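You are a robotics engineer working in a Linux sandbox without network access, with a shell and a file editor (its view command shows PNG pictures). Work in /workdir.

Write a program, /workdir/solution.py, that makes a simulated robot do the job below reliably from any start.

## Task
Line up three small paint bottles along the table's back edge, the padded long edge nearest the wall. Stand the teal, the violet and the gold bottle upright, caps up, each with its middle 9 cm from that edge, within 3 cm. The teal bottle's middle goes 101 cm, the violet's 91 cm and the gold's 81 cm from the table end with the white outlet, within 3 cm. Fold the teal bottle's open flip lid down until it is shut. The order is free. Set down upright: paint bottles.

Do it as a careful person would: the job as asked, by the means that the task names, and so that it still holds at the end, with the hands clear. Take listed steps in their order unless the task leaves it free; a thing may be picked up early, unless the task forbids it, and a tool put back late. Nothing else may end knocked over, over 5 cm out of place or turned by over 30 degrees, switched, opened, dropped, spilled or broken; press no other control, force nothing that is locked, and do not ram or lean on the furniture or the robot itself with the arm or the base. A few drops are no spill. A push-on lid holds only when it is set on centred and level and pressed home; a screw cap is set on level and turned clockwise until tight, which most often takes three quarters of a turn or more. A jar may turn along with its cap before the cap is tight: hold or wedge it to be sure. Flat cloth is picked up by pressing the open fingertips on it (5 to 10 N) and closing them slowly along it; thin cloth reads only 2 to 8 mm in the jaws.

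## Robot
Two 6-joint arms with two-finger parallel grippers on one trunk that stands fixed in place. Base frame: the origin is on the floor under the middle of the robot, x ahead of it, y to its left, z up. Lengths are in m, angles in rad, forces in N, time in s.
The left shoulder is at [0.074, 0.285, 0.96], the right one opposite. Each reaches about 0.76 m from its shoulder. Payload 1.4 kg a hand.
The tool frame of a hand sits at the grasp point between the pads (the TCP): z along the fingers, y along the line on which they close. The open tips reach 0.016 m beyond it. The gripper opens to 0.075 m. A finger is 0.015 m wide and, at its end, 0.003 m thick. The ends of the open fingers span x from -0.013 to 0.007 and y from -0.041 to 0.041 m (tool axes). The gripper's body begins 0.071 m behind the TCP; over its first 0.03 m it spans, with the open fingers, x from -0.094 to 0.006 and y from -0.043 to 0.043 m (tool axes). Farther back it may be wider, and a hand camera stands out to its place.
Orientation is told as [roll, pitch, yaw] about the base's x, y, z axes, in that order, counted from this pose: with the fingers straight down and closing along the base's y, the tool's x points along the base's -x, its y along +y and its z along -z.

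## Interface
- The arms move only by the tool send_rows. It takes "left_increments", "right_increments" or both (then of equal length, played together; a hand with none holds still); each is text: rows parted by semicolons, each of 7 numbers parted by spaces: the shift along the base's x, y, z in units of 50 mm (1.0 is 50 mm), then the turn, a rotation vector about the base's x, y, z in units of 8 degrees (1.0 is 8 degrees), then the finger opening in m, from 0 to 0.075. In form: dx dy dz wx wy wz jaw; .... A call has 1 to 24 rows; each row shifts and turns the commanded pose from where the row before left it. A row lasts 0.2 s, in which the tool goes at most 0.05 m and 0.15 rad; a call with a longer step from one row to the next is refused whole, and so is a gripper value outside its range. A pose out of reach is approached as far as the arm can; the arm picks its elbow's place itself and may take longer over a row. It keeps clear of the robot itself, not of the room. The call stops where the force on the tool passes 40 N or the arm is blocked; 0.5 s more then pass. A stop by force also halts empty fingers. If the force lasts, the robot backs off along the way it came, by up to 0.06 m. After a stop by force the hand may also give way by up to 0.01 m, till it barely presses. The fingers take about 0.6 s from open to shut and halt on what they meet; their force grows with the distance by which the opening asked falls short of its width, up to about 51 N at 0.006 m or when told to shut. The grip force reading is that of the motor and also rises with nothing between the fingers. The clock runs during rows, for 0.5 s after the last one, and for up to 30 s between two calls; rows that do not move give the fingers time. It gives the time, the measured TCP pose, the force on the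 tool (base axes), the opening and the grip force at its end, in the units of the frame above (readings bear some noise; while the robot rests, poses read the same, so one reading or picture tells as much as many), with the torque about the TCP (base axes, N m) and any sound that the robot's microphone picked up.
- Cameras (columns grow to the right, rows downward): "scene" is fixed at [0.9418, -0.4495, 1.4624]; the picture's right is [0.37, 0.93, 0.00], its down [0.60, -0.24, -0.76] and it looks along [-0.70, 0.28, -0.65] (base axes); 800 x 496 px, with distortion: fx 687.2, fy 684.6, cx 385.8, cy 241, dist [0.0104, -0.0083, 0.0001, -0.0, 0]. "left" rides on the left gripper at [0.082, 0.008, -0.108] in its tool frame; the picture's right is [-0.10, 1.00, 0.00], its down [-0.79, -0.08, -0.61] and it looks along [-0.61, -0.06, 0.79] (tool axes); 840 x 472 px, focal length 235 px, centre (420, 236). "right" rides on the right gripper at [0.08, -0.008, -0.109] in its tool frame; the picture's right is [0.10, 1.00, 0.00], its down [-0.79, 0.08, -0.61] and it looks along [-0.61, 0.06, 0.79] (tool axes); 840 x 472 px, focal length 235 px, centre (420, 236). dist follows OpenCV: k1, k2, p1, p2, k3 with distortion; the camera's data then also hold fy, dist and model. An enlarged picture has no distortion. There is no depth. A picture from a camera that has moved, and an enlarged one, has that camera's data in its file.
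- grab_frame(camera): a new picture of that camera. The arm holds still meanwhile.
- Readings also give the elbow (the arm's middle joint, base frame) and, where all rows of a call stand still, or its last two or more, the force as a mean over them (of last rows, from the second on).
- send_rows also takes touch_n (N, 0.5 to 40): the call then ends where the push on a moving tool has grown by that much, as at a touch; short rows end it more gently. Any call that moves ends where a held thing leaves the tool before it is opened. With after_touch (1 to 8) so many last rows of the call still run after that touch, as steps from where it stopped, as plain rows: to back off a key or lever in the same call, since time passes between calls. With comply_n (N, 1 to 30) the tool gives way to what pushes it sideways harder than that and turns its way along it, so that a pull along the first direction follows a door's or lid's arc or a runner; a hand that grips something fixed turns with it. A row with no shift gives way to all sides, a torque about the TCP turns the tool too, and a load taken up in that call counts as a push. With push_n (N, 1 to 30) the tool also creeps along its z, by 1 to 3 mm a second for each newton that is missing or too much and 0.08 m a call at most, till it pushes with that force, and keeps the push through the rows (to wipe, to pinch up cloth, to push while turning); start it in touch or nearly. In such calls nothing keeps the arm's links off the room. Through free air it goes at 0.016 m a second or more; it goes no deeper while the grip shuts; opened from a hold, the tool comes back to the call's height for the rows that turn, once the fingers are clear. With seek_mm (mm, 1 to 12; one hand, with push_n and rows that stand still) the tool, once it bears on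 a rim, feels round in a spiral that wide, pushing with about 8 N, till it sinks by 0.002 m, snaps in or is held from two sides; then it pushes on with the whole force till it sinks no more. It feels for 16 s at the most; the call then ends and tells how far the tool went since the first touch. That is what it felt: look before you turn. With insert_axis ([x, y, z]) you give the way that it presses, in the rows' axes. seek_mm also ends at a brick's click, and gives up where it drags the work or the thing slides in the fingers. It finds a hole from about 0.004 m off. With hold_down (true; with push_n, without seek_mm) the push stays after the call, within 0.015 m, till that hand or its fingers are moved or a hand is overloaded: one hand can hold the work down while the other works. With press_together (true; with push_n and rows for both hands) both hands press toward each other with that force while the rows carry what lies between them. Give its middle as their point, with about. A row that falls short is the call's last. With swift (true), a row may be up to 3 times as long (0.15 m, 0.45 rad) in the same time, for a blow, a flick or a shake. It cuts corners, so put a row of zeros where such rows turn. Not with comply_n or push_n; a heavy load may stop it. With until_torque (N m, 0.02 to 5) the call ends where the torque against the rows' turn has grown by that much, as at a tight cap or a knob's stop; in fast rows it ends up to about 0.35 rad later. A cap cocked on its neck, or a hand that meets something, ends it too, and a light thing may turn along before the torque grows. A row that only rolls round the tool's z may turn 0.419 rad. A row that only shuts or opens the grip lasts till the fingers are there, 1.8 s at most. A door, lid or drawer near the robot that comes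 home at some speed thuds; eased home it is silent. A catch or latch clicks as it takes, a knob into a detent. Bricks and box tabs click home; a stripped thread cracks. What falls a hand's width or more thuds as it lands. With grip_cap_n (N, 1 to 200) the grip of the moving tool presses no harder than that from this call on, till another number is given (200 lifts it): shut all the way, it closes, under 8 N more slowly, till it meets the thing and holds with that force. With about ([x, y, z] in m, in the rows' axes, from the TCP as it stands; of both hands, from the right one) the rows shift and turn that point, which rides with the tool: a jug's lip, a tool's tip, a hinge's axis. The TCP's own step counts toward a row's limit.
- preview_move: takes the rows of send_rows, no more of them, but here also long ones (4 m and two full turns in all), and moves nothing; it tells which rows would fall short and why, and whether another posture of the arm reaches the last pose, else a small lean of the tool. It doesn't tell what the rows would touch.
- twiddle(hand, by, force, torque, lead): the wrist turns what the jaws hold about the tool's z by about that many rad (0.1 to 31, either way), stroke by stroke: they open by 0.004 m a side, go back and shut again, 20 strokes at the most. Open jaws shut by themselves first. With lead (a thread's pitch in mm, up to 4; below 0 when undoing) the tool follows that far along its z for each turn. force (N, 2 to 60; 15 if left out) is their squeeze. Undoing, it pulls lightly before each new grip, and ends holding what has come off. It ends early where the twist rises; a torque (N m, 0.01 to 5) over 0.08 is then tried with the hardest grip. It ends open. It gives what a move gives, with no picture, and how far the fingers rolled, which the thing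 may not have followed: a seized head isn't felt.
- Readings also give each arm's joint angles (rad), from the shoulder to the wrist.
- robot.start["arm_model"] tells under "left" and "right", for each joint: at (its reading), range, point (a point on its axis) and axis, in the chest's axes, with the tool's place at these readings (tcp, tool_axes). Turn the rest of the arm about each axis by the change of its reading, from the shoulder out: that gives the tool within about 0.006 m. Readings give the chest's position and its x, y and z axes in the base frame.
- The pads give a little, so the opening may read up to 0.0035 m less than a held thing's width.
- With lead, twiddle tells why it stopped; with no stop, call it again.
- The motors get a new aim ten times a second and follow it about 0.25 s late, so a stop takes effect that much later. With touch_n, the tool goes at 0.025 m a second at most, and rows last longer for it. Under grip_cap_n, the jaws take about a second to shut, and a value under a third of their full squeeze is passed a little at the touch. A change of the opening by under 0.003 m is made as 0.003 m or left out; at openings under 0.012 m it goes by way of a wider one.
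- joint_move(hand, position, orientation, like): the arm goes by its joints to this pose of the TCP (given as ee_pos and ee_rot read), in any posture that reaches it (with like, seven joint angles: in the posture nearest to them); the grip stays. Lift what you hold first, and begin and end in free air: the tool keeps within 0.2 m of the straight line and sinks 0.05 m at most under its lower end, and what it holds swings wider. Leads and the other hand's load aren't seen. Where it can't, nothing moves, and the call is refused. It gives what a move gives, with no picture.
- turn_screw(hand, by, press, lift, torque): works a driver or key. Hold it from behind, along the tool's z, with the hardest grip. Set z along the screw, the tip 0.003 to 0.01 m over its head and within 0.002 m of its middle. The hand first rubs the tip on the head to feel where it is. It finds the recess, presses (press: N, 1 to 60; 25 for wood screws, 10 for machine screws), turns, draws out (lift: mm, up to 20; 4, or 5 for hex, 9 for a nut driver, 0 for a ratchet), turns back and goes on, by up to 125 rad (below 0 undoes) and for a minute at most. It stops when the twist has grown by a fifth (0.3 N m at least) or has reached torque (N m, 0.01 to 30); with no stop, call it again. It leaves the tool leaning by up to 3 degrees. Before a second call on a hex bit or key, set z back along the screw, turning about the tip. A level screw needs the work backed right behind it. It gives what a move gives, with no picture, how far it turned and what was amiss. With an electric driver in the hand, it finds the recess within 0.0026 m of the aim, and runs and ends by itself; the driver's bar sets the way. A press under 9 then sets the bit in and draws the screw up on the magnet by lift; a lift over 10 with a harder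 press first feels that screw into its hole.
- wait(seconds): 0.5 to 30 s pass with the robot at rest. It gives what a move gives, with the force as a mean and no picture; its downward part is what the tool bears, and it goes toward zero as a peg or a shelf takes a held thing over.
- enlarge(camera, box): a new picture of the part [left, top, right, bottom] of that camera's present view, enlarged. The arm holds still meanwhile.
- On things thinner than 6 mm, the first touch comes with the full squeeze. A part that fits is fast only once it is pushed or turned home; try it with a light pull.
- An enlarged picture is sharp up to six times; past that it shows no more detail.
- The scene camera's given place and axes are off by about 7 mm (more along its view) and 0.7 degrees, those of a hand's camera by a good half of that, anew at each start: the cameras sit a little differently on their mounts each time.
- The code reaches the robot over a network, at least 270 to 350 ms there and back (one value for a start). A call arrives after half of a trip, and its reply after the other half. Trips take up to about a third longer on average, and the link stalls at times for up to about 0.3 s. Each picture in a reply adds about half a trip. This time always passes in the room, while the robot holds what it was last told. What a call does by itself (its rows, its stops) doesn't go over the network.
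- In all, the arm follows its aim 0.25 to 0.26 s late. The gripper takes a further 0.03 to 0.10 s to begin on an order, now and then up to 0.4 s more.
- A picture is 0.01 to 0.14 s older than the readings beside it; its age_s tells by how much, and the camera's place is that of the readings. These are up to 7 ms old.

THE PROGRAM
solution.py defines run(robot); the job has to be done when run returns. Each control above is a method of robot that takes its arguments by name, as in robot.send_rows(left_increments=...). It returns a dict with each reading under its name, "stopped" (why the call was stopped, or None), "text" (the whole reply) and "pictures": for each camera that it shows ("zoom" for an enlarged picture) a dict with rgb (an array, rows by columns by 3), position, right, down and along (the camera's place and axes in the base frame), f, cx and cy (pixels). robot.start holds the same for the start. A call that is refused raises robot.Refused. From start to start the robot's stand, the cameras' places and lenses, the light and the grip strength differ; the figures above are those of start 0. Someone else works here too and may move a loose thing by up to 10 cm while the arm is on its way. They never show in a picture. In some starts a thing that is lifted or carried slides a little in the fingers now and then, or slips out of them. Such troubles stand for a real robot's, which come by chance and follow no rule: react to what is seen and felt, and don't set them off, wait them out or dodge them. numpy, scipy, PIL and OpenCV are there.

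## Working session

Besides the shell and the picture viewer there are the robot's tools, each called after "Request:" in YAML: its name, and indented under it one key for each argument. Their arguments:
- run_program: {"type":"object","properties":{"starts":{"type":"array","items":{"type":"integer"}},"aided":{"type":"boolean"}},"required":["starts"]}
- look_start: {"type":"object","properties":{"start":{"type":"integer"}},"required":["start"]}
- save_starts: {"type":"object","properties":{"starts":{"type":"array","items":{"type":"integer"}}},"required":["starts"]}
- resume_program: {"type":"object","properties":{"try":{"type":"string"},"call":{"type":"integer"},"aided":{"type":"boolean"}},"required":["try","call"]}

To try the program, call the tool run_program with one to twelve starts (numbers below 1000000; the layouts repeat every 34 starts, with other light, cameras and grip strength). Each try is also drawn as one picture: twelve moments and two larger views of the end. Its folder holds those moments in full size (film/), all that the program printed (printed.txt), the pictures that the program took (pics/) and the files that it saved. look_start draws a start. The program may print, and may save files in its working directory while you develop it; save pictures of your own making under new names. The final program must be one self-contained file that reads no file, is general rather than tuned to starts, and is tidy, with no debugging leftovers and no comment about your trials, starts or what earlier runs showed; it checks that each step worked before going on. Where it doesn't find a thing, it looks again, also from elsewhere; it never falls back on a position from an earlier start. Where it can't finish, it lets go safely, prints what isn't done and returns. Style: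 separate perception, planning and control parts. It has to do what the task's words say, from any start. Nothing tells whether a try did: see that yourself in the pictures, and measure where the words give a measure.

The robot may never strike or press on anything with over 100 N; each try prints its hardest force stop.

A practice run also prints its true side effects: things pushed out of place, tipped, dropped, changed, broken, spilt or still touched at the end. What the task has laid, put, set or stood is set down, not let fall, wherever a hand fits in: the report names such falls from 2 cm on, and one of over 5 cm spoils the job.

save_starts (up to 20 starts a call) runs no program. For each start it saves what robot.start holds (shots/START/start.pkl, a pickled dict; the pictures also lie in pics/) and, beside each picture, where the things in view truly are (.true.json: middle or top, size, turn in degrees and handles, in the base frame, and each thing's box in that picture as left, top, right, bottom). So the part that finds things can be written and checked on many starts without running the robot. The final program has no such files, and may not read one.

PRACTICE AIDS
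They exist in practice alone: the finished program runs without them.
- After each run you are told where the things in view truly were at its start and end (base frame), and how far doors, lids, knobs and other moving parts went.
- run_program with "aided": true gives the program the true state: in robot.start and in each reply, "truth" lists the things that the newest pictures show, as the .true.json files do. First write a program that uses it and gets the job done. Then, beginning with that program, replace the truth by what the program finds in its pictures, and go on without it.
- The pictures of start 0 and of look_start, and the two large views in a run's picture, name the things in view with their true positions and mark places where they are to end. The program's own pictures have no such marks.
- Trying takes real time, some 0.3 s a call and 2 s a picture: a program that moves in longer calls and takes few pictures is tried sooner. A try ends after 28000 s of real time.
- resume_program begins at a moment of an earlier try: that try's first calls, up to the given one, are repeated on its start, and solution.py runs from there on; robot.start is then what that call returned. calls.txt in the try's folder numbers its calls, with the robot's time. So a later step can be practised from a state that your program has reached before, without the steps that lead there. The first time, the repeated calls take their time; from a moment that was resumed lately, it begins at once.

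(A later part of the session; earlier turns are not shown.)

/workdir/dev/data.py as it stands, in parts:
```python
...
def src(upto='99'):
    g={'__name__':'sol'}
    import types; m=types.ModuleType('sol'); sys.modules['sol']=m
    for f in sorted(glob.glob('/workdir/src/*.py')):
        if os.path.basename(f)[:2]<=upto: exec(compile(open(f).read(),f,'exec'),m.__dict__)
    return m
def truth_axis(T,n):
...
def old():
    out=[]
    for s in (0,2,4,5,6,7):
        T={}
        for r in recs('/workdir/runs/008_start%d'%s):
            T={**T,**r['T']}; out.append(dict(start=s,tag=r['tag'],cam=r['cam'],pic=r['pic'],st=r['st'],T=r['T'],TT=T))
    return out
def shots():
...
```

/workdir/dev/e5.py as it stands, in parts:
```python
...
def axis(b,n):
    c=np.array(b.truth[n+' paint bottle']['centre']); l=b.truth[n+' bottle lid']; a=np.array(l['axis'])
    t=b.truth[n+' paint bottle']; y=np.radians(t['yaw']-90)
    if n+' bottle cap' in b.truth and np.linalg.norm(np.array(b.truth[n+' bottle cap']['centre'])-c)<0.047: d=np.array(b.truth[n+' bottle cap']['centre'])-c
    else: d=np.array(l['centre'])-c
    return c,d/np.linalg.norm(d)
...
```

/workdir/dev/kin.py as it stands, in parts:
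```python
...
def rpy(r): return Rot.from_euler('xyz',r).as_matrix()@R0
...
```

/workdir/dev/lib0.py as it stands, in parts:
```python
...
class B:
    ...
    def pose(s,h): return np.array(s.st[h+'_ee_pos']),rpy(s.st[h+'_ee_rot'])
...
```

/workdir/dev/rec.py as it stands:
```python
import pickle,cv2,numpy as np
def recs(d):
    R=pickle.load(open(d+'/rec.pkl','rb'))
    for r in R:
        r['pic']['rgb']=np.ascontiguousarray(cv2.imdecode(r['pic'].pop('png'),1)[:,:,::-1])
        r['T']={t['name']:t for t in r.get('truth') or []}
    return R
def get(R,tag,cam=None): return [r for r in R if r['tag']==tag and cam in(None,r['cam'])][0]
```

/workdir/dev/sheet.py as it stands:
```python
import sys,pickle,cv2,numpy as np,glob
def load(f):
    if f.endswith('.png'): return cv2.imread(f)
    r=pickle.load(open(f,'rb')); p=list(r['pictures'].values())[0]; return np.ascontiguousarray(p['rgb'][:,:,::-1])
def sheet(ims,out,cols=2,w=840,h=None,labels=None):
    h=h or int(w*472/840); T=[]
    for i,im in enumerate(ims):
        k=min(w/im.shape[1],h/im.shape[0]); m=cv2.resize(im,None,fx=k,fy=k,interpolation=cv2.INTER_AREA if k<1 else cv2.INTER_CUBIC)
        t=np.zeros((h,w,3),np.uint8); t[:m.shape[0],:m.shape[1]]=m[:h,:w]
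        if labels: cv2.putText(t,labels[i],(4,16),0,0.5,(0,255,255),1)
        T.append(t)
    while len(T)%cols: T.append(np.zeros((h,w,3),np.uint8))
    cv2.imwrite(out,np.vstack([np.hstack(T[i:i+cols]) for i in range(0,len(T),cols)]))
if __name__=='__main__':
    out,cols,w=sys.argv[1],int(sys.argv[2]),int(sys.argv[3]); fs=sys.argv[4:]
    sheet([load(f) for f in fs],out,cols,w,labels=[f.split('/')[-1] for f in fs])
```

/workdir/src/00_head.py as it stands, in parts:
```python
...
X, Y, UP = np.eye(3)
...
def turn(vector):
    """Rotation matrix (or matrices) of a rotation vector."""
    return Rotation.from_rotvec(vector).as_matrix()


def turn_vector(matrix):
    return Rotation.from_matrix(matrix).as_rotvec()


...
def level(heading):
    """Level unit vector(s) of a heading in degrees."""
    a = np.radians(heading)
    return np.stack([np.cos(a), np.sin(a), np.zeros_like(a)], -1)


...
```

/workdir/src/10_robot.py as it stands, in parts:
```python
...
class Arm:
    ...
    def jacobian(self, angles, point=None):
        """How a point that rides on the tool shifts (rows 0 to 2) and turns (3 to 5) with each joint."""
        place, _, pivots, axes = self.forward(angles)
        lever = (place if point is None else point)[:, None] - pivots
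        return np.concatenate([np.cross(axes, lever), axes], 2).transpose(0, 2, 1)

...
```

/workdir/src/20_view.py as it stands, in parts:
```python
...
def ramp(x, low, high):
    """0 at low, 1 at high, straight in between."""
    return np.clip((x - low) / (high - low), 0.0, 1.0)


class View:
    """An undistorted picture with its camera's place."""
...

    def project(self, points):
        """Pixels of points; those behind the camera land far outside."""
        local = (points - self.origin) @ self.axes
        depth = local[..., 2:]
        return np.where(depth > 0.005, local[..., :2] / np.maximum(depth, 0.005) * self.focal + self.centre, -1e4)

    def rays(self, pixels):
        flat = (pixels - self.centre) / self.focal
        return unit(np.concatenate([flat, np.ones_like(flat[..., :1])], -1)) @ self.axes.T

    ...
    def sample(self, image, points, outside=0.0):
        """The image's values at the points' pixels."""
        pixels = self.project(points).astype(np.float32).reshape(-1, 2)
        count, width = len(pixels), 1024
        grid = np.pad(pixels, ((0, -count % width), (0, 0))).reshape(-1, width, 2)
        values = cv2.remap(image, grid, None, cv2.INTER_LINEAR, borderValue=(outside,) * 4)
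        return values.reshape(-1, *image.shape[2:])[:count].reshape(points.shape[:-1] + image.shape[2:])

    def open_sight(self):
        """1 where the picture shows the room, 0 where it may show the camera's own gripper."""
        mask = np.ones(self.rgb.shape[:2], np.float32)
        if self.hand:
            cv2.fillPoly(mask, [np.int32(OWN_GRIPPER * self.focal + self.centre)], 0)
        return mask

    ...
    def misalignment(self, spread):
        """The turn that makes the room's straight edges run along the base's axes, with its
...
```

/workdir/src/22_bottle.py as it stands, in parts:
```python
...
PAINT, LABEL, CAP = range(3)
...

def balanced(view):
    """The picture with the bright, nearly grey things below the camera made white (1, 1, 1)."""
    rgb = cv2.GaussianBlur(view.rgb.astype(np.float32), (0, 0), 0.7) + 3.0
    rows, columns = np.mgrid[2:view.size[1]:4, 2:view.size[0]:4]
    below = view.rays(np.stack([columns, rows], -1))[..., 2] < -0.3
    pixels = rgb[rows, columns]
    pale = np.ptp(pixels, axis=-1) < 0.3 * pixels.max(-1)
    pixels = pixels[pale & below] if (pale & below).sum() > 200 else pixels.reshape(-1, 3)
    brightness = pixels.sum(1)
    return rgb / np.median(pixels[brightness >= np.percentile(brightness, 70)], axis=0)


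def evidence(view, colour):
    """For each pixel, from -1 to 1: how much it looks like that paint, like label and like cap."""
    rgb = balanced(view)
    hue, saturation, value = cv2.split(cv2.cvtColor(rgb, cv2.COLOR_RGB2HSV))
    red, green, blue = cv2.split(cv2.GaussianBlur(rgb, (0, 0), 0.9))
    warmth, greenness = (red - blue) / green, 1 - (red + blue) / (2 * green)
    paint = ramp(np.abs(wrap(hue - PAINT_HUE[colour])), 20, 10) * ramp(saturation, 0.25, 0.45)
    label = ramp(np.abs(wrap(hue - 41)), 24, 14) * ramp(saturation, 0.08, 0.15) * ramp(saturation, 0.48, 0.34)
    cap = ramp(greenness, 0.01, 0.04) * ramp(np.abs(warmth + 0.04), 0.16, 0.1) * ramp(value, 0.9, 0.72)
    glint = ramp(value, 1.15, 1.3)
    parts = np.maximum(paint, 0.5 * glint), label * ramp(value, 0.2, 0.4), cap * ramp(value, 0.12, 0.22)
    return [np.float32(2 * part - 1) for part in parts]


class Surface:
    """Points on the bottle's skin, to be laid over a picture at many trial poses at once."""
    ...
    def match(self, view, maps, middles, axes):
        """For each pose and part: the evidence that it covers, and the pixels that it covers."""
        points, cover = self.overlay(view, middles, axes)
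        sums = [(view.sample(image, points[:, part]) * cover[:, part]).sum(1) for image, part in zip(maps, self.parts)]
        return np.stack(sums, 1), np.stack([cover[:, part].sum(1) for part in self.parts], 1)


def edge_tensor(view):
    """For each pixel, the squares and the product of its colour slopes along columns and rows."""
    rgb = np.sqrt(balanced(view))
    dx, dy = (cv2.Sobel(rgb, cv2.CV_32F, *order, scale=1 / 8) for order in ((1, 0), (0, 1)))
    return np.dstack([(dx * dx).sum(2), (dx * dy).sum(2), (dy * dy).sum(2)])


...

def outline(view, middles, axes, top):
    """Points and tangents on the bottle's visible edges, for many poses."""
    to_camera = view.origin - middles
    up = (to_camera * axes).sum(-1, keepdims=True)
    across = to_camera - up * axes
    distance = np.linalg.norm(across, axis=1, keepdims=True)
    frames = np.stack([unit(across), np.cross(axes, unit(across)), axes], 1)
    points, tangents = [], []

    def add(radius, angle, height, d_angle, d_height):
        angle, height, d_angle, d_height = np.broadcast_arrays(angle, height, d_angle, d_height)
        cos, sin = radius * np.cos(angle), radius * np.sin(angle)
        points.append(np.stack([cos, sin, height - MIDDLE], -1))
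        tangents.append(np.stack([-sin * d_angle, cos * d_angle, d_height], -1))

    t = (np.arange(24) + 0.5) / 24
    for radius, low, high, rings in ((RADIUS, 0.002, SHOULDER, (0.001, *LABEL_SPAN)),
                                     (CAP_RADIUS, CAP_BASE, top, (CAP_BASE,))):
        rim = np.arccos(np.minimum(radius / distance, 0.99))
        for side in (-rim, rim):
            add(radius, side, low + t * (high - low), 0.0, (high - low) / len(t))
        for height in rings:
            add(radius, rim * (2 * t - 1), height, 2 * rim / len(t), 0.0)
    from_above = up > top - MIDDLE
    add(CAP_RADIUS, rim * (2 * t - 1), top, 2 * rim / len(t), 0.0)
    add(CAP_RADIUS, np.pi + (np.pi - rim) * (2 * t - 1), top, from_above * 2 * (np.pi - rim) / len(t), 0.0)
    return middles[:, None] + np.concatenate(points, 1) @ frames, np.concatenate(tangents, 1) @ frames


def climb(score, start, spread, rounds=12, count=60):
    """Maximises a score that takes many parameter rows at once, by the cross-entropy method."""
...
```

View /workdir/my/a.png

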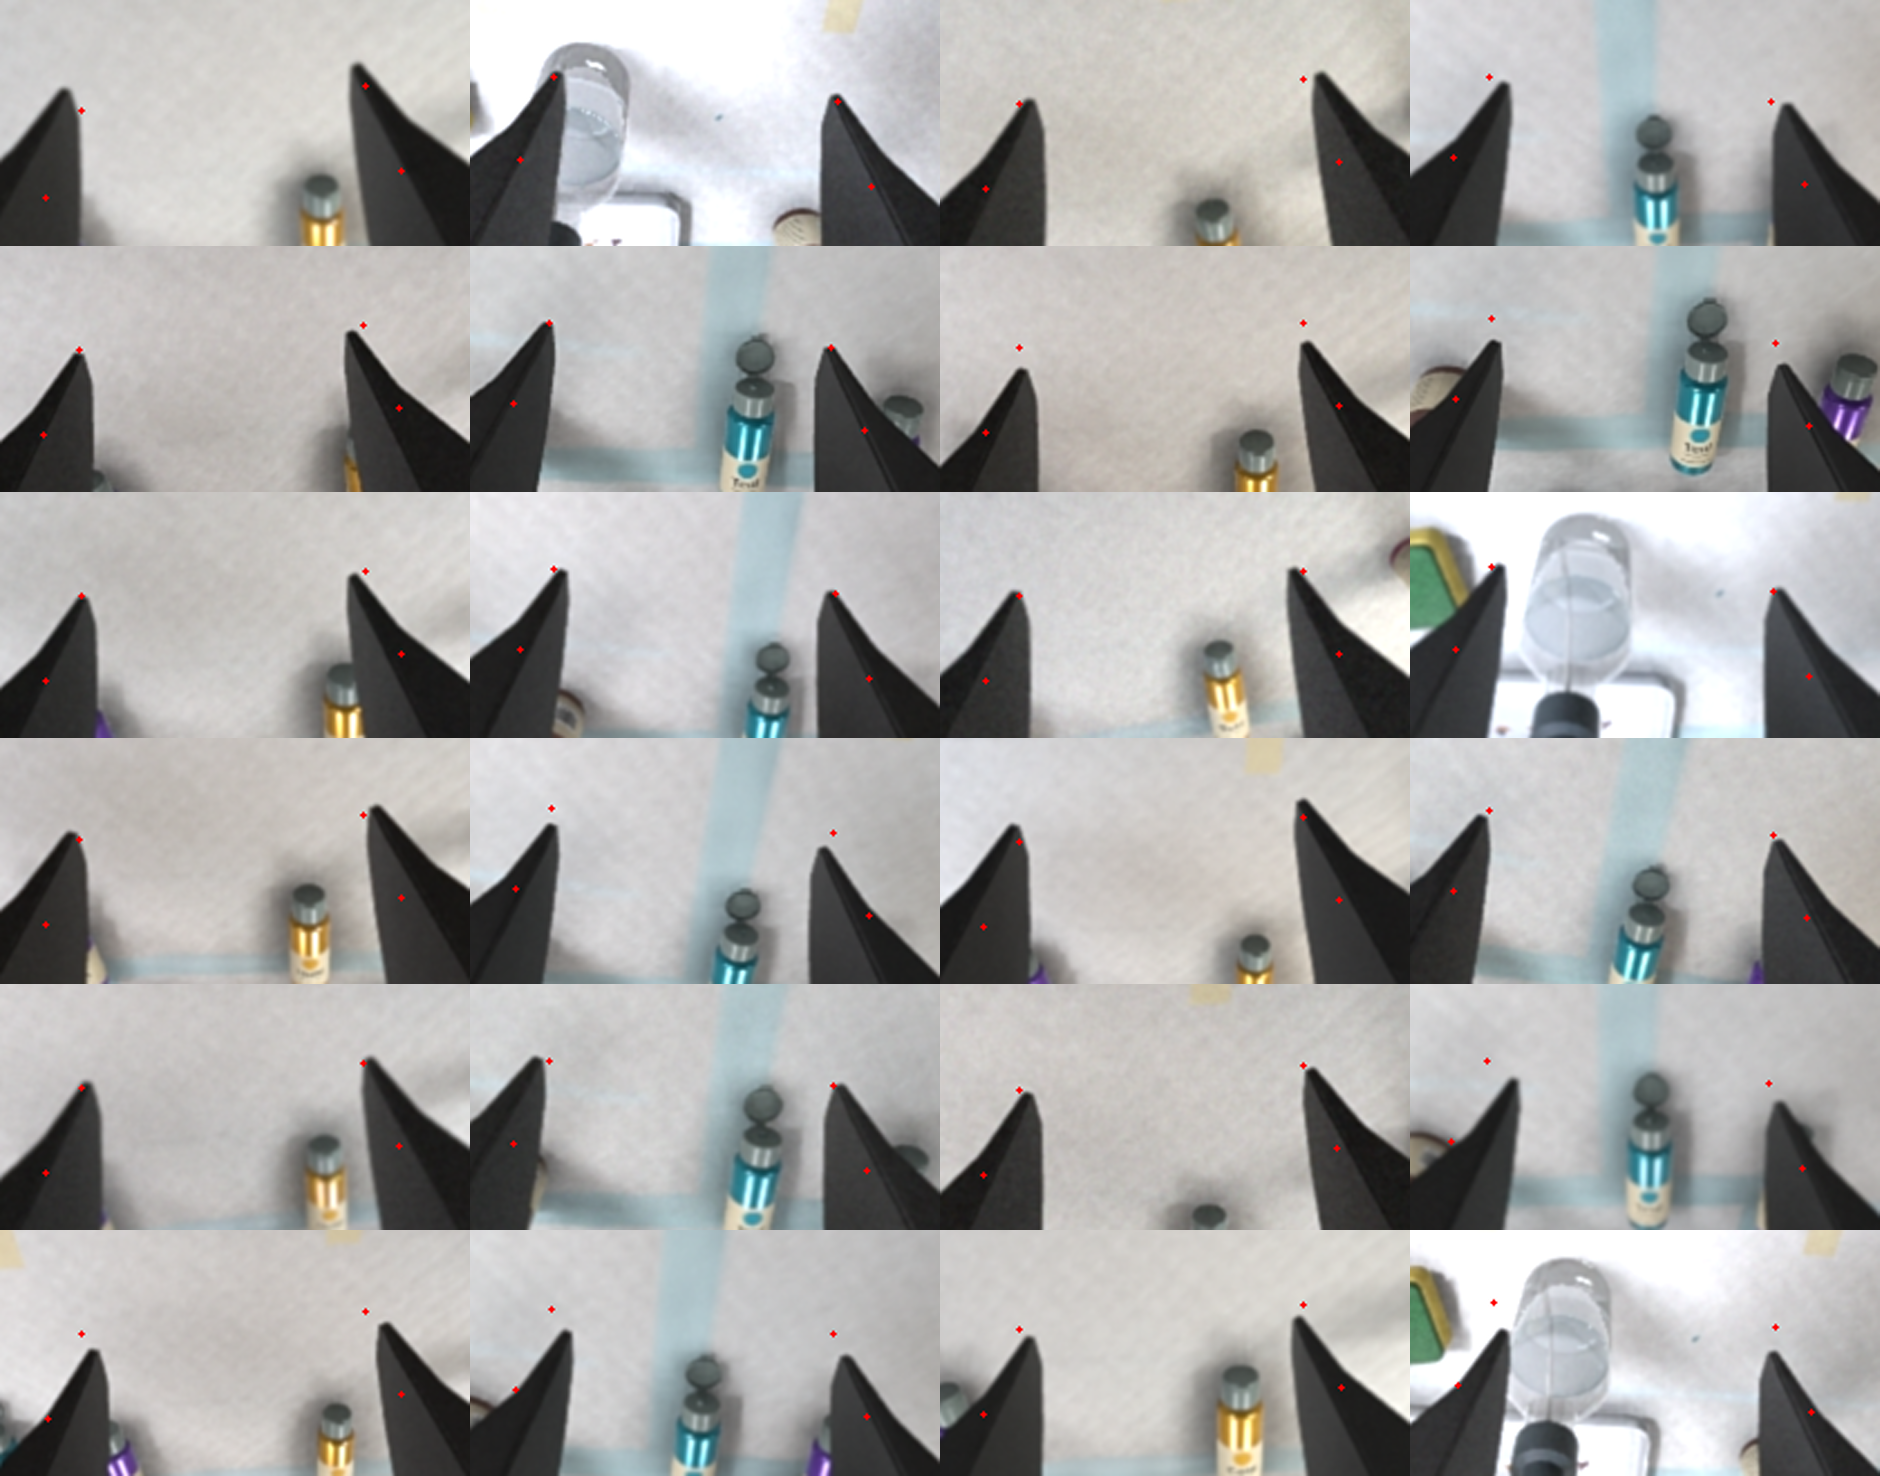

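```bash
cd /workdir; cat > src/24_table.py <<'E'


# =====================================================================================
# Perception: fingertips, table and clutter
# =====================================================================================

def fingertip_pixel(view, tip, base):
    """The pixel at which the dark finger ends that is expected from base to tip; None if unclear."""
    zoom, reach = 3, 45
    corner = np.int32(view.project(tip)) - reach
    patch = view.colours[corner[1]:corner[1] + 2 * reach, corner[0]:corner[0] + 2 * reach].max(2)
    dark = cv2.resize(patch, None, fx=zoom, fy=zoom, interpolation=cv2.INTER_CUBIC) < 0.5
    blobs, _ = ndimage.label(dark)
    column, row = np.int32((view.project(base) - corner) * zoom)
    rows, columns = np.nonzero((blobs == blobs[row, column]) & dark)
    if len(rows) < 1000 or np.ptp(columns[rows < rows.min() + 4 * zoom]) > 9 * zoom:
        return None
    end = rows < rows.min() + 1.5 * zoom
    pixel = corner + (np.array([columns[end].mean(), rows[end].mean()]) + 0.5) / zoom - 0.5
    return pixel if np.linalg.norm(pixel - view.project(tip)) < 25 else None


def table_border(view, height, inward, offsets, stretch):
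    """Looks for the straight border between the bright top and the darker room.

    inward is the level direction across the border onto the top. The border is sought at the given
    offsets along it, and followed over the stretch (places along the other level axis).
    Returns its offset and the length over which it shows, or None.
    """
    along = np.abs(np.cross(UP, inward))
    grid = offsets[:, None, None] * inward + stretch[None, :, None] * along + height * UP
    light = np.log(view.sample(view.colours[..., 1].copy(), grid, 1.0))
    seen = view.sample(view.open_sight(), grid) > 0.99
    spacing = offsets[1] - offsets[0]
    near, far = int(round(0.003 / spacing)), int(round(0.015 / spacing))

    def beside(steps):
        return np.roll(light, -steps, axis=0)

    inside = np.minimum(beside(near), beside(far))
    outside = np.maximum(beside(-near), beside(-far))
    shows = ramp(inside - outside, 0.12, 0.3) * ramp(inside, np.log(0.55), np.log(0.7))
    shows *= np.roll(seen, far, axis=0) & np.roll(seen, -far, axis=0)
    shows[:far] = shows[-far:] = 0
    length = shows.sum(1) * abs(stretch[1] - stretch[0])
    if length.max() < 0.05:
        return None
    peaks = np.flatnonzero((length == ndimage.maximum_filter1d(length, 2 * far)) & (length > 0.6 * length.max()))
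    band = slice(peaks[0] - near, peaks[0] + near + 1)
    steepness = np.maximum((np.exp(beside(1)) - np.exp(beside(-1)))[band] @ shows[peaks[0]], 0) ** 3
    return np.average(offsets[band], weights=steepness + 1e-12), length[peaks[0]]


def shows_outlet(view, corner, side):
    """Whether a plug, a small black lump with white all round it, sits near this corner of the table."""
    steps = np.arange(0.0, 0.2, 0.002)
    grid = corner + steps[:, None, None] * X - side * steps[None, :, None] * Y + 0.05 * UP
    light = view.sample(view.colours.max(2), grid, 0.5)
    black = ndimage.binary_opening(light < 0.35, np.ones((5, 5)))
    blobs, count = ndimage.label(black)
    for blob in (blobs == k for k in range(1, count + 1)):
        ring = ndimage.binary_dilation(blob, iterations=8) & ~ndimage.binary_dilation(blob, iterations=3)
        if 60 < blob.sum() < 900 and np.mean(light[ring] > 0.6) > 0.65:
            return True
    return False
E
python - <<'E'
s=open('/workdir/src/22_bottle.py').read()
a=s.index('def balanced'); b=s.index('def evidence')
s=s[:a]+s[b:]
s=s.replace("    rgb = balanced(view)\n","    rgb = view.colours\n")
a=s.index('def edge_tensor'); b=s.index('def outline')
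s=s[:a]+s[b:]
open('/workdir/src/22_bottle.py','w').write(s)
s=open('/workdir/src/20_view.py').read()
s=s.replace('''    def project(self, points):''','''    @cached_property
    def colours(self):
        """The picture with the bright, nearly grey things below the camera made white (1, 1, 1)."""
        rgb = cv2.GaussianBlur(self.rgb.astype(np.float32), (0, 0), 0.7) + 3.0
        rows, columns = np.mgrid[2:self.size[1]:4, 2:self.size[0]:4]
        below = self.rays(np.stack([columns, rows], -1))[..., 2] < -0.15
        pixels = rgb[rows, columns]
        pale = np.ptp(pixels, axis=-1) < 0.3 * pixels.max(-1)
        pixels = pixels[pale & below] if (pale & below).sum() > 200 else pixels.reshape(-1, 3)
        brightness = pixels.sum(1)
        return rgb / np.median(pixels[brightness >= np.percentile(brightness, 70)], axis=0)

    @cached_property
    def slopes(self):
        """For each pixel, the squares and the product of its colour slopes along columns and rows."""
        rgb = np.sqrt(self.colours)
        dx, dy = (cv2.Sobel(rgb, cv2.CV_32F, *order, scale=1 / 8) for order in ((1, 0), (0, 1)))
        return np.dstack([(dx * dx).sum(2), (dx * dy).sum(2), (dy * dy).sum(2)])

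    def edge_fit(self, points, tangents):
        """From 0 to 1 for each row of points with their tangents: how sharp an edge runs along them."""
        step = self.project(points + tangents) - self.project(points)
        length = np.linalg.norm(step, axis=-1) + 1e-9
        nx, ny = step[..., 1] / length, -step[..., 0] / length
        xx, xy, yy = np.moveaxis(self.sample(self.slopes, points), -1, 0)
        slope = np.sqrt(np.maximum(xx * nx * nx + 2 * xy * nx * ny + yy * ny * ny, 0))
        return np.average(slope / (slope + 0.04), weights=np.minimum(length, 20), axis=-1)

    def project(self, points):''')
open('/workdir/src/20_view.py','w').write(s)
s=open('/workdir/src/00_head.py').read()
s=s.replace("replace\n","replace\nfrom functools import cached_property\n",1)
open('/workdir/src/00_head.py','w').write(s)
E
cat > /tmp/f2.py <<'E'
import sys; sys.path.insert(0,'/workdir/dev')
from data import *
from kin import rpy
S=src(); D=[d for d in shots()+old() if d['cam']!='scene']; out=[]; E=[]; Q=[]
for d in D:
    h=d['cam']; v=S.View(d['pic'],h); p=np.array(d['st'][h+'_ee_pos']); R=rpy(d['st'][h+'_ee_rot']); jaw=d['st'][h+'_grip_width']
    if jaw>0.05 and d['tag'] in('start','over','aim0_gold','far_teal'):
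        U=[S.fingertip_pixel(v,p+R@[0.007,s*(jaw/2+.0015),0.016],p+R@[0.007,s*(jaw/2+.0015),-0.02]) for s in(-1,1)]
        if any(u is None for u in U): print('none',d['start'],h,d['tag'])
        else:
            H=0;g=0
            for s,u in zip((-1,1),U):
                r=v.rays(u)@R; P=np.eye(3)-np.outer(r,r); H=H+P; g=g+P@(np.array([0.007,s*(jaw/2+.0015),0.016])-(v.origin-p)@R)
            m=np.linalg.solve(H,g)*1e3
            if d['tag']=='start': out.append(m)
            if d['start'] in(4,5): print(d['start'],h,d['tag'],m.round(1))
    if d['tag'] in('start','over','over2','end0','end1','end2','final') or d['tag'].startswith(('carry3','off')):
        w,I=v.misalignment(np.radians(4)); v.axes=S.turn(w)@v.axes; top=d['TT']['padded table back']['top']
        b=S.table_border(v,0.762,S.X,np.arange(0.1,0.5,0.001),v.origin[1]+np.arange(-0.3,0.3,0.004))
        E.append((d['tag'][:4],np.nan if b is None else (b[0]-top[0]+.075)*1e3,0 if b is None else b[1]))
        if d['tag'].startswith(('end','over2')):
            b=S.table_border(v,0.762,-S.Y,np.arange(-1.2,-0.5,0.001),top[0]-.075+np.arange(0,0.45,0.003))
            print(d['start'],d['tag'],b and (round((-b[0]-top[1]-.91)*1e3),round(b[1],2)),S.shows_outlet(v,np.array([top[0]-.075,top[1]+.91,.762]),1),end=' | ')
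out=np.array(out); print(len(out),out.mean(0),out.std(0))
for t in sorted(set(e[0] for e in E)): print(t,np.array([e[1] for e in E if e[0]==t]).round(0),np.percentile([e[2] for e in E if e[0]==t],[0,50]))
E
python /tmp/f2.py | sed 's/np.float..//g'
```

```text
none 3 right start
4 left start [ 3.7  2.  -5.1]
4 right start [ 3.  -0.5 -5. ]
5 left start [ 0.4  2.5 -2.3]
none 5 right start
none 9 right start
none 10 right start
none 11 right start
none 12 right start
none 15 right start
none 17 right start
none 27 right start
none 28 right start
none 0 left over
0 over2 (-6, (0.31)) True | 0 end0 (-8, (0.16)) True | 0 end1 (-3, (0.4)) True | 0 end2 None False | none 0 right over
none 0 left aim0_gold
none 0 right far_teal
none 2 left over
2 over2 (6, (0.24)) True | 2 end0 (-149, (0.1)) True | 2 end1 (-142, (0.11)) True | 2 end2 (13, (0.07)) True | none 2 right over
none 2 left aim0_gold
none 2 right far_teal
none 4 left over
4 over2 (-6, (0.3)) True | 4 end0 (-5, (0.1)) True | 4 end1 (-1, (0.27)) True | 4 end2 None False | none 4 right over
none 4 left aim0_gold
none 4 right far_teal
none 5 left over
5 over2 (6, (0.26)) True | 5 end0 (-145, (0.09)) True | 5 end1 (-140, (0.09)) True | 5 end2 None True | 5 right over [ 0.4 -1.9 -2. ]
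none 5 left aim0_gold
none 5 right far_teal
none 6 left over
6 over2 (-17, (0.31)) True | 6 end0 (-24, (0.29)) True | 6 end1 (-24, (0.43)) True | 6 end2 None False | none 6 right over
none 6 right far_teal
none 7 left over
7 over2 (-2, (0.3)) False | 7 end0 (-6, (0.16)) True | 7 end1 (-3, (0.42)) True | 7 end2 None False | none 7 right over
none 7 left aim0_gold
none 7 right far_teal
58 [ 0.224 -0.302  2.631] [4.264 2.116 4.768]
carr [  6.  -2.  -2.  -0. -14. -16.   8.  -3.   1.   2.   0.  11.  15.   1.   4.  12.   2.   8.] [0.238 0.277]
end0 [-6.  2.  9. -7. 16.  4.] [0.133 0.269]
end1 [ 9.  2.  7. -9. 37.  2.] [0.085 0.127]
end2 [ -8.  -1.   5. -15.  16.   9.] [0.229 0.298]
fina [ nan  -6. 206.  -7.   4.   5. 212. -10.  nan   4.  -7.   4.] [0.    0.153]
off_ [ -8.   6.  -3.  -1. -17.  -9.   8.   2.   2.  -9.   2.  -1.  15.   3.   5.   6.   8.   7.] [0.211 0.254]
over [ nan  -2. 212.  -2.   4. 205.   6.   9.   4.  -7.   1. 213.  nan  nan 215.   2.   1.  -6.] [0.    0.156]
star [ -8.   1. -13.   1. -10.  -8.   7.   6.   3.  -1. -14.   2.   9.  -0.   4.  -7.  -7. -10. -15.  12.  10.   4.  -1.   4.  -2.   3.  10.  -6.   2.   5.   2.   5.  -6. -11.  -3.  11.  -6.   7.   4.
  11.  -1.   1. -15.  10.  -3.   1.   0.  -2.  -3.  -5.   2.  -1.   9.  -0.  -3.   4.   3.   6.   4. -10.   7.   0.  -3.  -6.  -9.  -1.  -4.  10.] [0.339 0.6  ]
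```

```bash
cd /workdir; cat > src/26_survey.py <<'E'


# =====================================================================================
# Perception: where the table is, and how the robot's readings are off
# =====================================================================================

class Survey:
    """One linear Gaussian estimate of the table, the bottles' places and the robot's own errors.

    The motors' readings are off by an unknown angle at each joint, and each camera by an unknown
    shift on its mount. Seeing the same things from several postures brings these to light.
    """

    def __init__(self, arms):
        self.arms = arms
        priors = {"table": ([0.75], [0.04]), "edge": ([0.0], [1.0]), "end": ([0.0], [2.0]),
                  "scene shift": ([0] * 3, [0.006] * 3), "scene turn": ([0] * 3, np.radians([0.5] * 3))}
        for hand in HANDS:
            priors[hand + " joints"] = [0] * 6, np.radians([1.2, 3.0, 4.0, 5.0, 2.5, 3.5])
            priors[hand + " mount"] = [0] * 3, [0.0045, 0.0025, 0.0045]
        priors.update({colour: ([0, 0], [1.0, 1.0]) for colour in FROM_END})
        ends = np.cumsum([len(mean) for mean, _ in priors.values()])
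        self.slots = {name: slice(end - len(priors[name][0]), end) for name, end in zip(priors, ends)}
        self.state = np.concatenate([mean for mean, _ in priors.values()]).astype(float)
        self.doubt = np.diag(np.concatenate([spread for _, spread in priors.values()]) ** 2)
        for hand, arm in arms.items():      # the fingertips are off by millimetres only
            self.observe(self.rows(hand + " joints", arm.jacobian(arm.home[None])[0, :3]), 0, 0.008 ** 2)

    def __getitem__(self, name):
        value = self.state[self.slots[name]]
        return value[0] if len(value) == 1 else value.copy()

    def rows(self, name, block):
        block = np.atleast_2d(block)
        rows = np.zeros((len(block), len(self.state)))
        rows[:, self.slots[name]] = block
        return rows

    def observe(self, rows, value, noise):
        """Takes in that rows @ state is value, unless that is too far from what is known."""
        noise = noise * np.eye(len(rows)) if np.isscalar(noise) else noise
        surprise = value - rows @ self.state
        weight = np.linalg.inv(rows @ self.doubt @ rows.T + noise)
        if surprise @ weight @ surprise > 9 + 2 * len(rows):
            return False
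        gain = self.doubt @ rows.T @ weight
        self.state = self.state + gain @ surprise
        self.doubt = self.doubt - gain @ rows @ self.doubt
        self.doubt = (self.doubt + self.doubt.T) / 2
        return True

    def forget(self, name):
        slot = self.slots[name]
        self.doubt[slot, :] = self.doubt[:, slot] = 0
        self.doubt[slot, slot] = np.eye(slot.stop - slot.start)

    def tool_error(self, hand, angles):
        """True minus read pose of the tool at these joint readings: shift and turn vector."""
        return self.arms[hand].jacobian(angles) @ self[hand + " joints"]

    def adopt(self, view, angles=None, tool=None, by_lines=True):
        """Corrects a new view's camera pose. A hand's view comes with its joint and tool readings."""
        view.read_origin = view.origin
        if view.hand:
            place, axes = tool
            slope = self.arms[view.hand].jacobian(angles[None], view.origin[None])[0]
            view.shift_rows = self.rows(view.hand + " joints", slope[:3]) + self.rows(view.hand + " mount", axes)
            turn_rows, play = self.rows(view.hand + " joints", slope[3:]), np.radians(0.7)
        else:
            view.shift_rows = self.rows("scene shift", np.eye(3))
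            turn_rows, play = self.rows("scene turn", np.eye(3)), np.radians(0.3)
        correction = turn(turn_rows @ self.state)
        read_axes, view.axes = view.axes, correction @ view.axes
        if by_lines:
            spread = np.sqrt(np.diag(turn_rows @ self.doubt @ turn_rows.T).max() + play ** 2)
            rest, information = view.misalignment(spread)
            correction = turn(rest) @ correction
            view.axes = correction @ read_axes
            noise = np.linalg.inv(information - 0.9 * np.eye(3) / spread ** 2) + play ** 2 * np.eye(3)
            self.observe(turn_rows, turn_vector(correction), noise)
        if view.hand:
            view.mount, view.tool_axes = (view.read_origin - place) @ axes, correction @ axes
        return self.locate(view)

    def locate(self, view):
        """Puts the view's camera where the newest estimate has it."""
        view.origin = view.read_origin + view.shift_rows @ self.state
        return view

    def tool_place(self, view):
        return view.origin - view.tool_axes @ (view.mount + self[view.hand + " mount"])

    def see_fingertip(self, view, tip, pixel):
        """tip, in the tool's frame, shows at this pixel."""
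        across = np.linalg.svd((view.rays(pixel) @ view.tool_axes)[None])[2][1:]
        self.observe(self.rows(view.hand + " mount", across), across @ (tip - view.mount), 0.0007 ** 2)

    def see_border(self, view, name, inward, offset):
        """The table's edge or end shows at this offset along inward, on the table as now known."""
        slant = (offset - view.origin @ inward) / (self["table"] - view.origin[2])
        rows = (self.rows(name, inward.sum()) - self.rows("table", slant) - (inward - slant * UP) @ view.shift_rows)
        value = offset + (rows - self.rows(name, inward.sum())) @ self.state
        noise = 0.003 ** 2 + (0.005 * (view.origin[2] - self["table"]) * (1 + slant ** 2)) ** 2
        return self.observe(rows, value, noise)

    def see_bottle(self, view, bottle):
        """Takes in a bottle at rest, and gives it back as the corrected camera now has it."""
        sight = bottle.middle - view.origin
        distance = np.linalg.norm(sight)
        blur = distance / view.focal[0]
        noise = (0.0025 ** 2 + (0.006 * distance) ** 2) * np.eye(3) + np.outer(sight, sight) * (30 * blur) ** 2
        rows = self.rows(bottle.colour, np.eye(3)[:, :2]) + self.rows("table", UP[:, None]) - view.shift_rows
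        value = view.read_origin + sight - rest_height(bottle.axis) * UP
        if not self.observe(rows, value, noise):
            self.forget(bottle.colour)
            self.observe(rows, value, noise)
        return replace(bottle, middle=self.locate(view).origin + sight)
E
python - <<'E'
s=open('/workdir/src/22_bottle.py').read()
s=s.replace('''def evidence(view''','''@dataclass(frozen=True)
class Bottle:
    colour: str
    middle: np.ndarray
    axis: np.ndarray            # from the foot to the cap
    lid_open: bool = False
    likeness: float = 0.0       # how well a picture bore it out

    @property
    def standing(self):
        return self.axis[2] > 0.9

    @property
    def top(self):
        return HINGE_HEIGHT if self.lid_open else LENGTH


def rest_height(axis):
    """How high the middle of a bottle with this axis lies over its lowest point."""
    rise = np.abs(axis[..., 2])
    return MIDDLE * rise + RADIUS * np.sqrt(np.maximum(1 - rise ** 2, 0))


def evidence(view''')
s+='''

def likeness(sums, pixels):
    """From 0 to 1: high only where paint, label and cap all show where they should."""
    shares = (sums + pixels + 1e-3) / (2 * pixels + 2e-3)
    weights = np.sqrt(pixels + 1e-9)
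    return np.exp(np.average(np.log(np.maximum(shares, 0.02)), weights=weights, axis=-1))


def fit_bottle(view, maps, bottle, shifts, turns):
    """Fits the bottle to the picture, first by its colours and then by its edges.

    shifts and turns are the ways in which it may differ from the given one, each as large as is likely.
    """
    surface = Surface(0.002, 26, bottle.top)
    shifts, turns = np.reshape(shifts, (-1, 3)), np.reshape(turns, (-1, 3))
    size = surface.match(view, maps, bottle.middle[None], bottle.axis[None])[1].sum()

    def poses(rows):
        return bottle.middle + rows[:, :len(shifts)] @ shifts, turn(rows[:, len(shifts):] @ turns) @ bottle.axis

    def by_colours(rows):
        return surface.match(view, maps, *poses(rows))[0].sum(1) / size - 0.01 * (rows ** 2).sum(1)

    def by_edges(rows):
        return view.edge_fit(*outline(view, *poses(rows), bottle.top)) + 0.3 * by_colours(rows)

    ways = len(shifts) + len(turns)
    rough = climb(by_colours, np.zeros(ways), np.ones(ways), rounds=8)
    middles, axes = poses(climb(by_edges, rough, np.full(ways, 0.35), rounds=10)[None])
    merit = likeness(*surface.match(view, maps, middles, axes)) * view.edge_fit(*outline(view, middles, axes, bottle.top))
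    return replace(bottle, middle=middles[0], axis=axes[0], likeness=merit[0])


def find_bottle(view, colour, lid_open, table, area, table_doubt=0.005):
    """The best likeness of this bottle, lying or standing, in the area (lowest and highest x, y); or None."""
    maps = evidence(view, colour)
    spots = np.stack(np.meshgrid(*(np.arange(low, high, 0.008) for low, high in zip(*area)), table), -1).reshape(-1, 3)
    middles, axes = [], []
    for height, ways in ((RADIUS, level(np.arange(0, 360, 20))), (0.07, UP[None])):
        painted = spots[view.sample(maps[PAINT], spots + height * UP, -1.0) > 0.3] + height * UP
        painted = painted[::1 + len(painted) // 400]
        middles.append((painted[:, None] - (0.07 - MIDDLE) * ways).reshape(-1, 3))
        axes.append(np.tile(ways, (len(painted), 1)))
    middles, axes = np.vstack(middles), np.vstack(axes)
    if not len(middles):
        return None
    rough = Surface(0.006, 8)
    merit = np.concatenate([likeness(*rough.match(view, maps, middles[i:i + 1000], axes[i:i + 1000]))
                            for i in range(0, len(middles), 1000)])
    found = []
    while len(found) < 3 and merit.max() > max([0.2] + [1.2 * bottle.likeness for bottle in found]):
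        best = np.argmax(merit)
        guess = Bottle(colour, middles[best], axes[best], lid_open)
        sight = guess.middle - view.origin
        shifts = [0.007 * X, 0.007 * Y, table_doubt * sight / max(-sight[2], 0.3 * np.linalg.norm(sight))]
        found.append(fit_bottle(view, maps, guess, shifts, [] if guess.standing else 0.2 * UP))
        merit[(np.linalg.norm(middles - guess.middle, axis=1) < 0.03) & (axes @ guess.axis > 0.7)] = 0
    return max(found, key=lambda bottle: bottle.likeness, default=None)
'''
open('/workdir/src/22_bottle.py','w').write(s)
E
cat > /tmp/g1.py <<'E'
import sys,time; sys.path.insert(0,'/workdir/dev')
from data import *
from multiprocessing import Pool
S=src(); D=old()+shots()
def one(i):
    d=D[i]
    if d['tag'].startswith(('carry','grip','down','lid')): return []
    v=S.View(d['pic'],None if d['cam']=='scene' else d['cam']); w,I=v.misalignment(np.radians(1 if d['cam']=='scene' else 4)); v.axes=S.turn(w)@v.axes
    out=[]
    for n in S.PAINT_HUE:
        t0=time.time(); b=S.find_bottle(v,n,n=='teal',0.762,((0.25,-0.45),(0.75,0.45)),0.01); t0=time.time()-t0
        t=d['TT'].get(n+' paint bottle'); c=np.array(t['centre']); a=truth_axis(d['TT'],n)
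        uv=v.project(c); vis=(10<uv[0]<v.size[0]-10 and 10<uv[1]<v.size[1]-10) and v.open_sight()[int(uv[1]),int(uv[0])]>0
        out.append(dict(i=i,start=d['start'],tag=d['tag'],cam=d['cam'],n=n,vis=vis,b=b and (b.middle,b.axis),q=b.likeness if b else 0,e=np.linalg.norm(b.middle-c) if b else 9,ang=np.degrees(np.arccos(min(1,b.axis@a[1]))) if b and a else 0,t=t0,dist=np.linalg.norm(c-v.origin),w=w))
    return out
with Pool(2) as P: O=sum(P.map(one,range(len(D))),[])
pickle.dump(O,open('/tmp/g1.pkl','wb'))
print('time',np.mean([o['t'] for o in O]))
for sc in(True,False):
    G=[o for o in O if (o['cam']=='scene')==sc]
    good=[o for o in G if o['e']<0.04 and o['ang']<30]; bad=[o for o in G if o['b'] and not(o['e']<0.04 and o['ang']<30)]
    print('good',len(good),np.percentile([o['q'] for o in good],[1,5,25,50,75]),'ang',np.percentile([o['ang'] for o in good if o['q']>.3],[50,90,99]),'bad',len(bad),np.percentile([o['q'] for o in bad] or [0],[50,75,95,100]))
    print(' worst bad',[(o['start'],o['tag'],o['cam'][0],o['n'],round(o['q'],2),round(o['e'],2),round(o['ang'])) for o in sorted(bad,key=lambda o:-o['q'])[:10]])
    m=[o for o in G if o['vis'] and o['dist']<(2 if sc else .45) and not(o['e']<0.04 and o['ang']<30 and o['q']>.3)]; print(' missed',len(m),[(o['start'],o['tag'],o['cam'][0],o['n'],round(o['q'],2),round(o['e'],2)) for o in m[:24]])
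E
OMP_NUM_THREADS=1 python /tmp/g1.py | sed 's/np.float..//g'
```

```text
time 0.28882841841138973
good 173 [0.321 0.376 0.46  0.495 0.536] ang [0.171 0.674 2.387] bad 1 [0.124 0.124 0.124 0.124]
 worst bad [(7, 'after_violet', 's', 'violet', (0.12), (0.05), 90)]
 missed 1 [(7, 'after_violet', 's', 'violet', (0.12), (0.05))]
good 386 [0.139 0.269 0.406 0.476 0.524] ang [0.293 1.521 2.948] bad 109 [0.156 0.249 0.384 0.404]
 worst bad [(0, 'aim1_gold', 'l', 'violet', (0.4), (0.04), 8), (4, 'over', 'l', 'violet', (0.4), (0.04), 0), (25, 'start', 'r', 'teal', (0.4), (0.05), 3), (4, 'at_gold', 'l', 'violet', (0.39), (0.04), 9), (5, 'aim1_gold', 'l', 'violet', (0.39), (0.04), 0), (4, 'aim0_gold', 'l', 'teal', (0.39), (0.05), 5), (14, 'start', 'r', 'teal', (0.38), (0.07), 3), (33, 'start', 'r', 'violet', (0.37), (0.04), 1), (33, 'start', 'r', 'teal', (0.36), (0.04), 0), (20, 'start', 'l', 'teal', (0.36), (0.04), 2)]
 missed 19 [(0, 'aim0_gold', 'l', 'teal', (0.25), (0.08)), (0, 'aim1_gold', 'l', 'violet', (0.4), (0.04)), (0, 'at_gold', 'l', 'violet', (0.25), (0.01)), (0, 'off_teal', 'r', 'gold', (0.3), (0.02)), (2, 'aim1_gold', 'l', 'teal', (0.22), (0.12)), (4, 'aim0_gold', 'l', 'teal', (0.39), (0.05)), (4, 'aim1_gold', 'l', 'teal', (0.23), (0.13)), (4, 'at_gold', 'l', 'violet', (0.39), (0.04)), (4, 'off_teal', 'r', 'gold', (0.18), (0.02)), (5, 'aim0_gold', 'l', 'teal', (0.23), (0.08)), (5, 'aim1_gold', 'l', 'violet', (0.39), (0.04)), (5, 'off_teal', 'r', 'violet', (0.29), (0.02)), (5, 'off_teal', 'r', 'gold', (0.3), (0.02)), (6, 'aim0_gold', 'l', 'teal', (0.29), (0.02)), (6, 'aim1_gold', 'l', 'teal', (0.13), (0.06)), (6, 'off_teal', 'r', 'gold', (0.18), (0.06)), (7, 'aim0_gold', 'l', 'teal', (0.22), (0.08)), (7, 'at_gold', 'l', 'violet', (0.25), (0.09)), (7, 'off_teal', 'r',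 'gold', (0.19), (0.05))]
```

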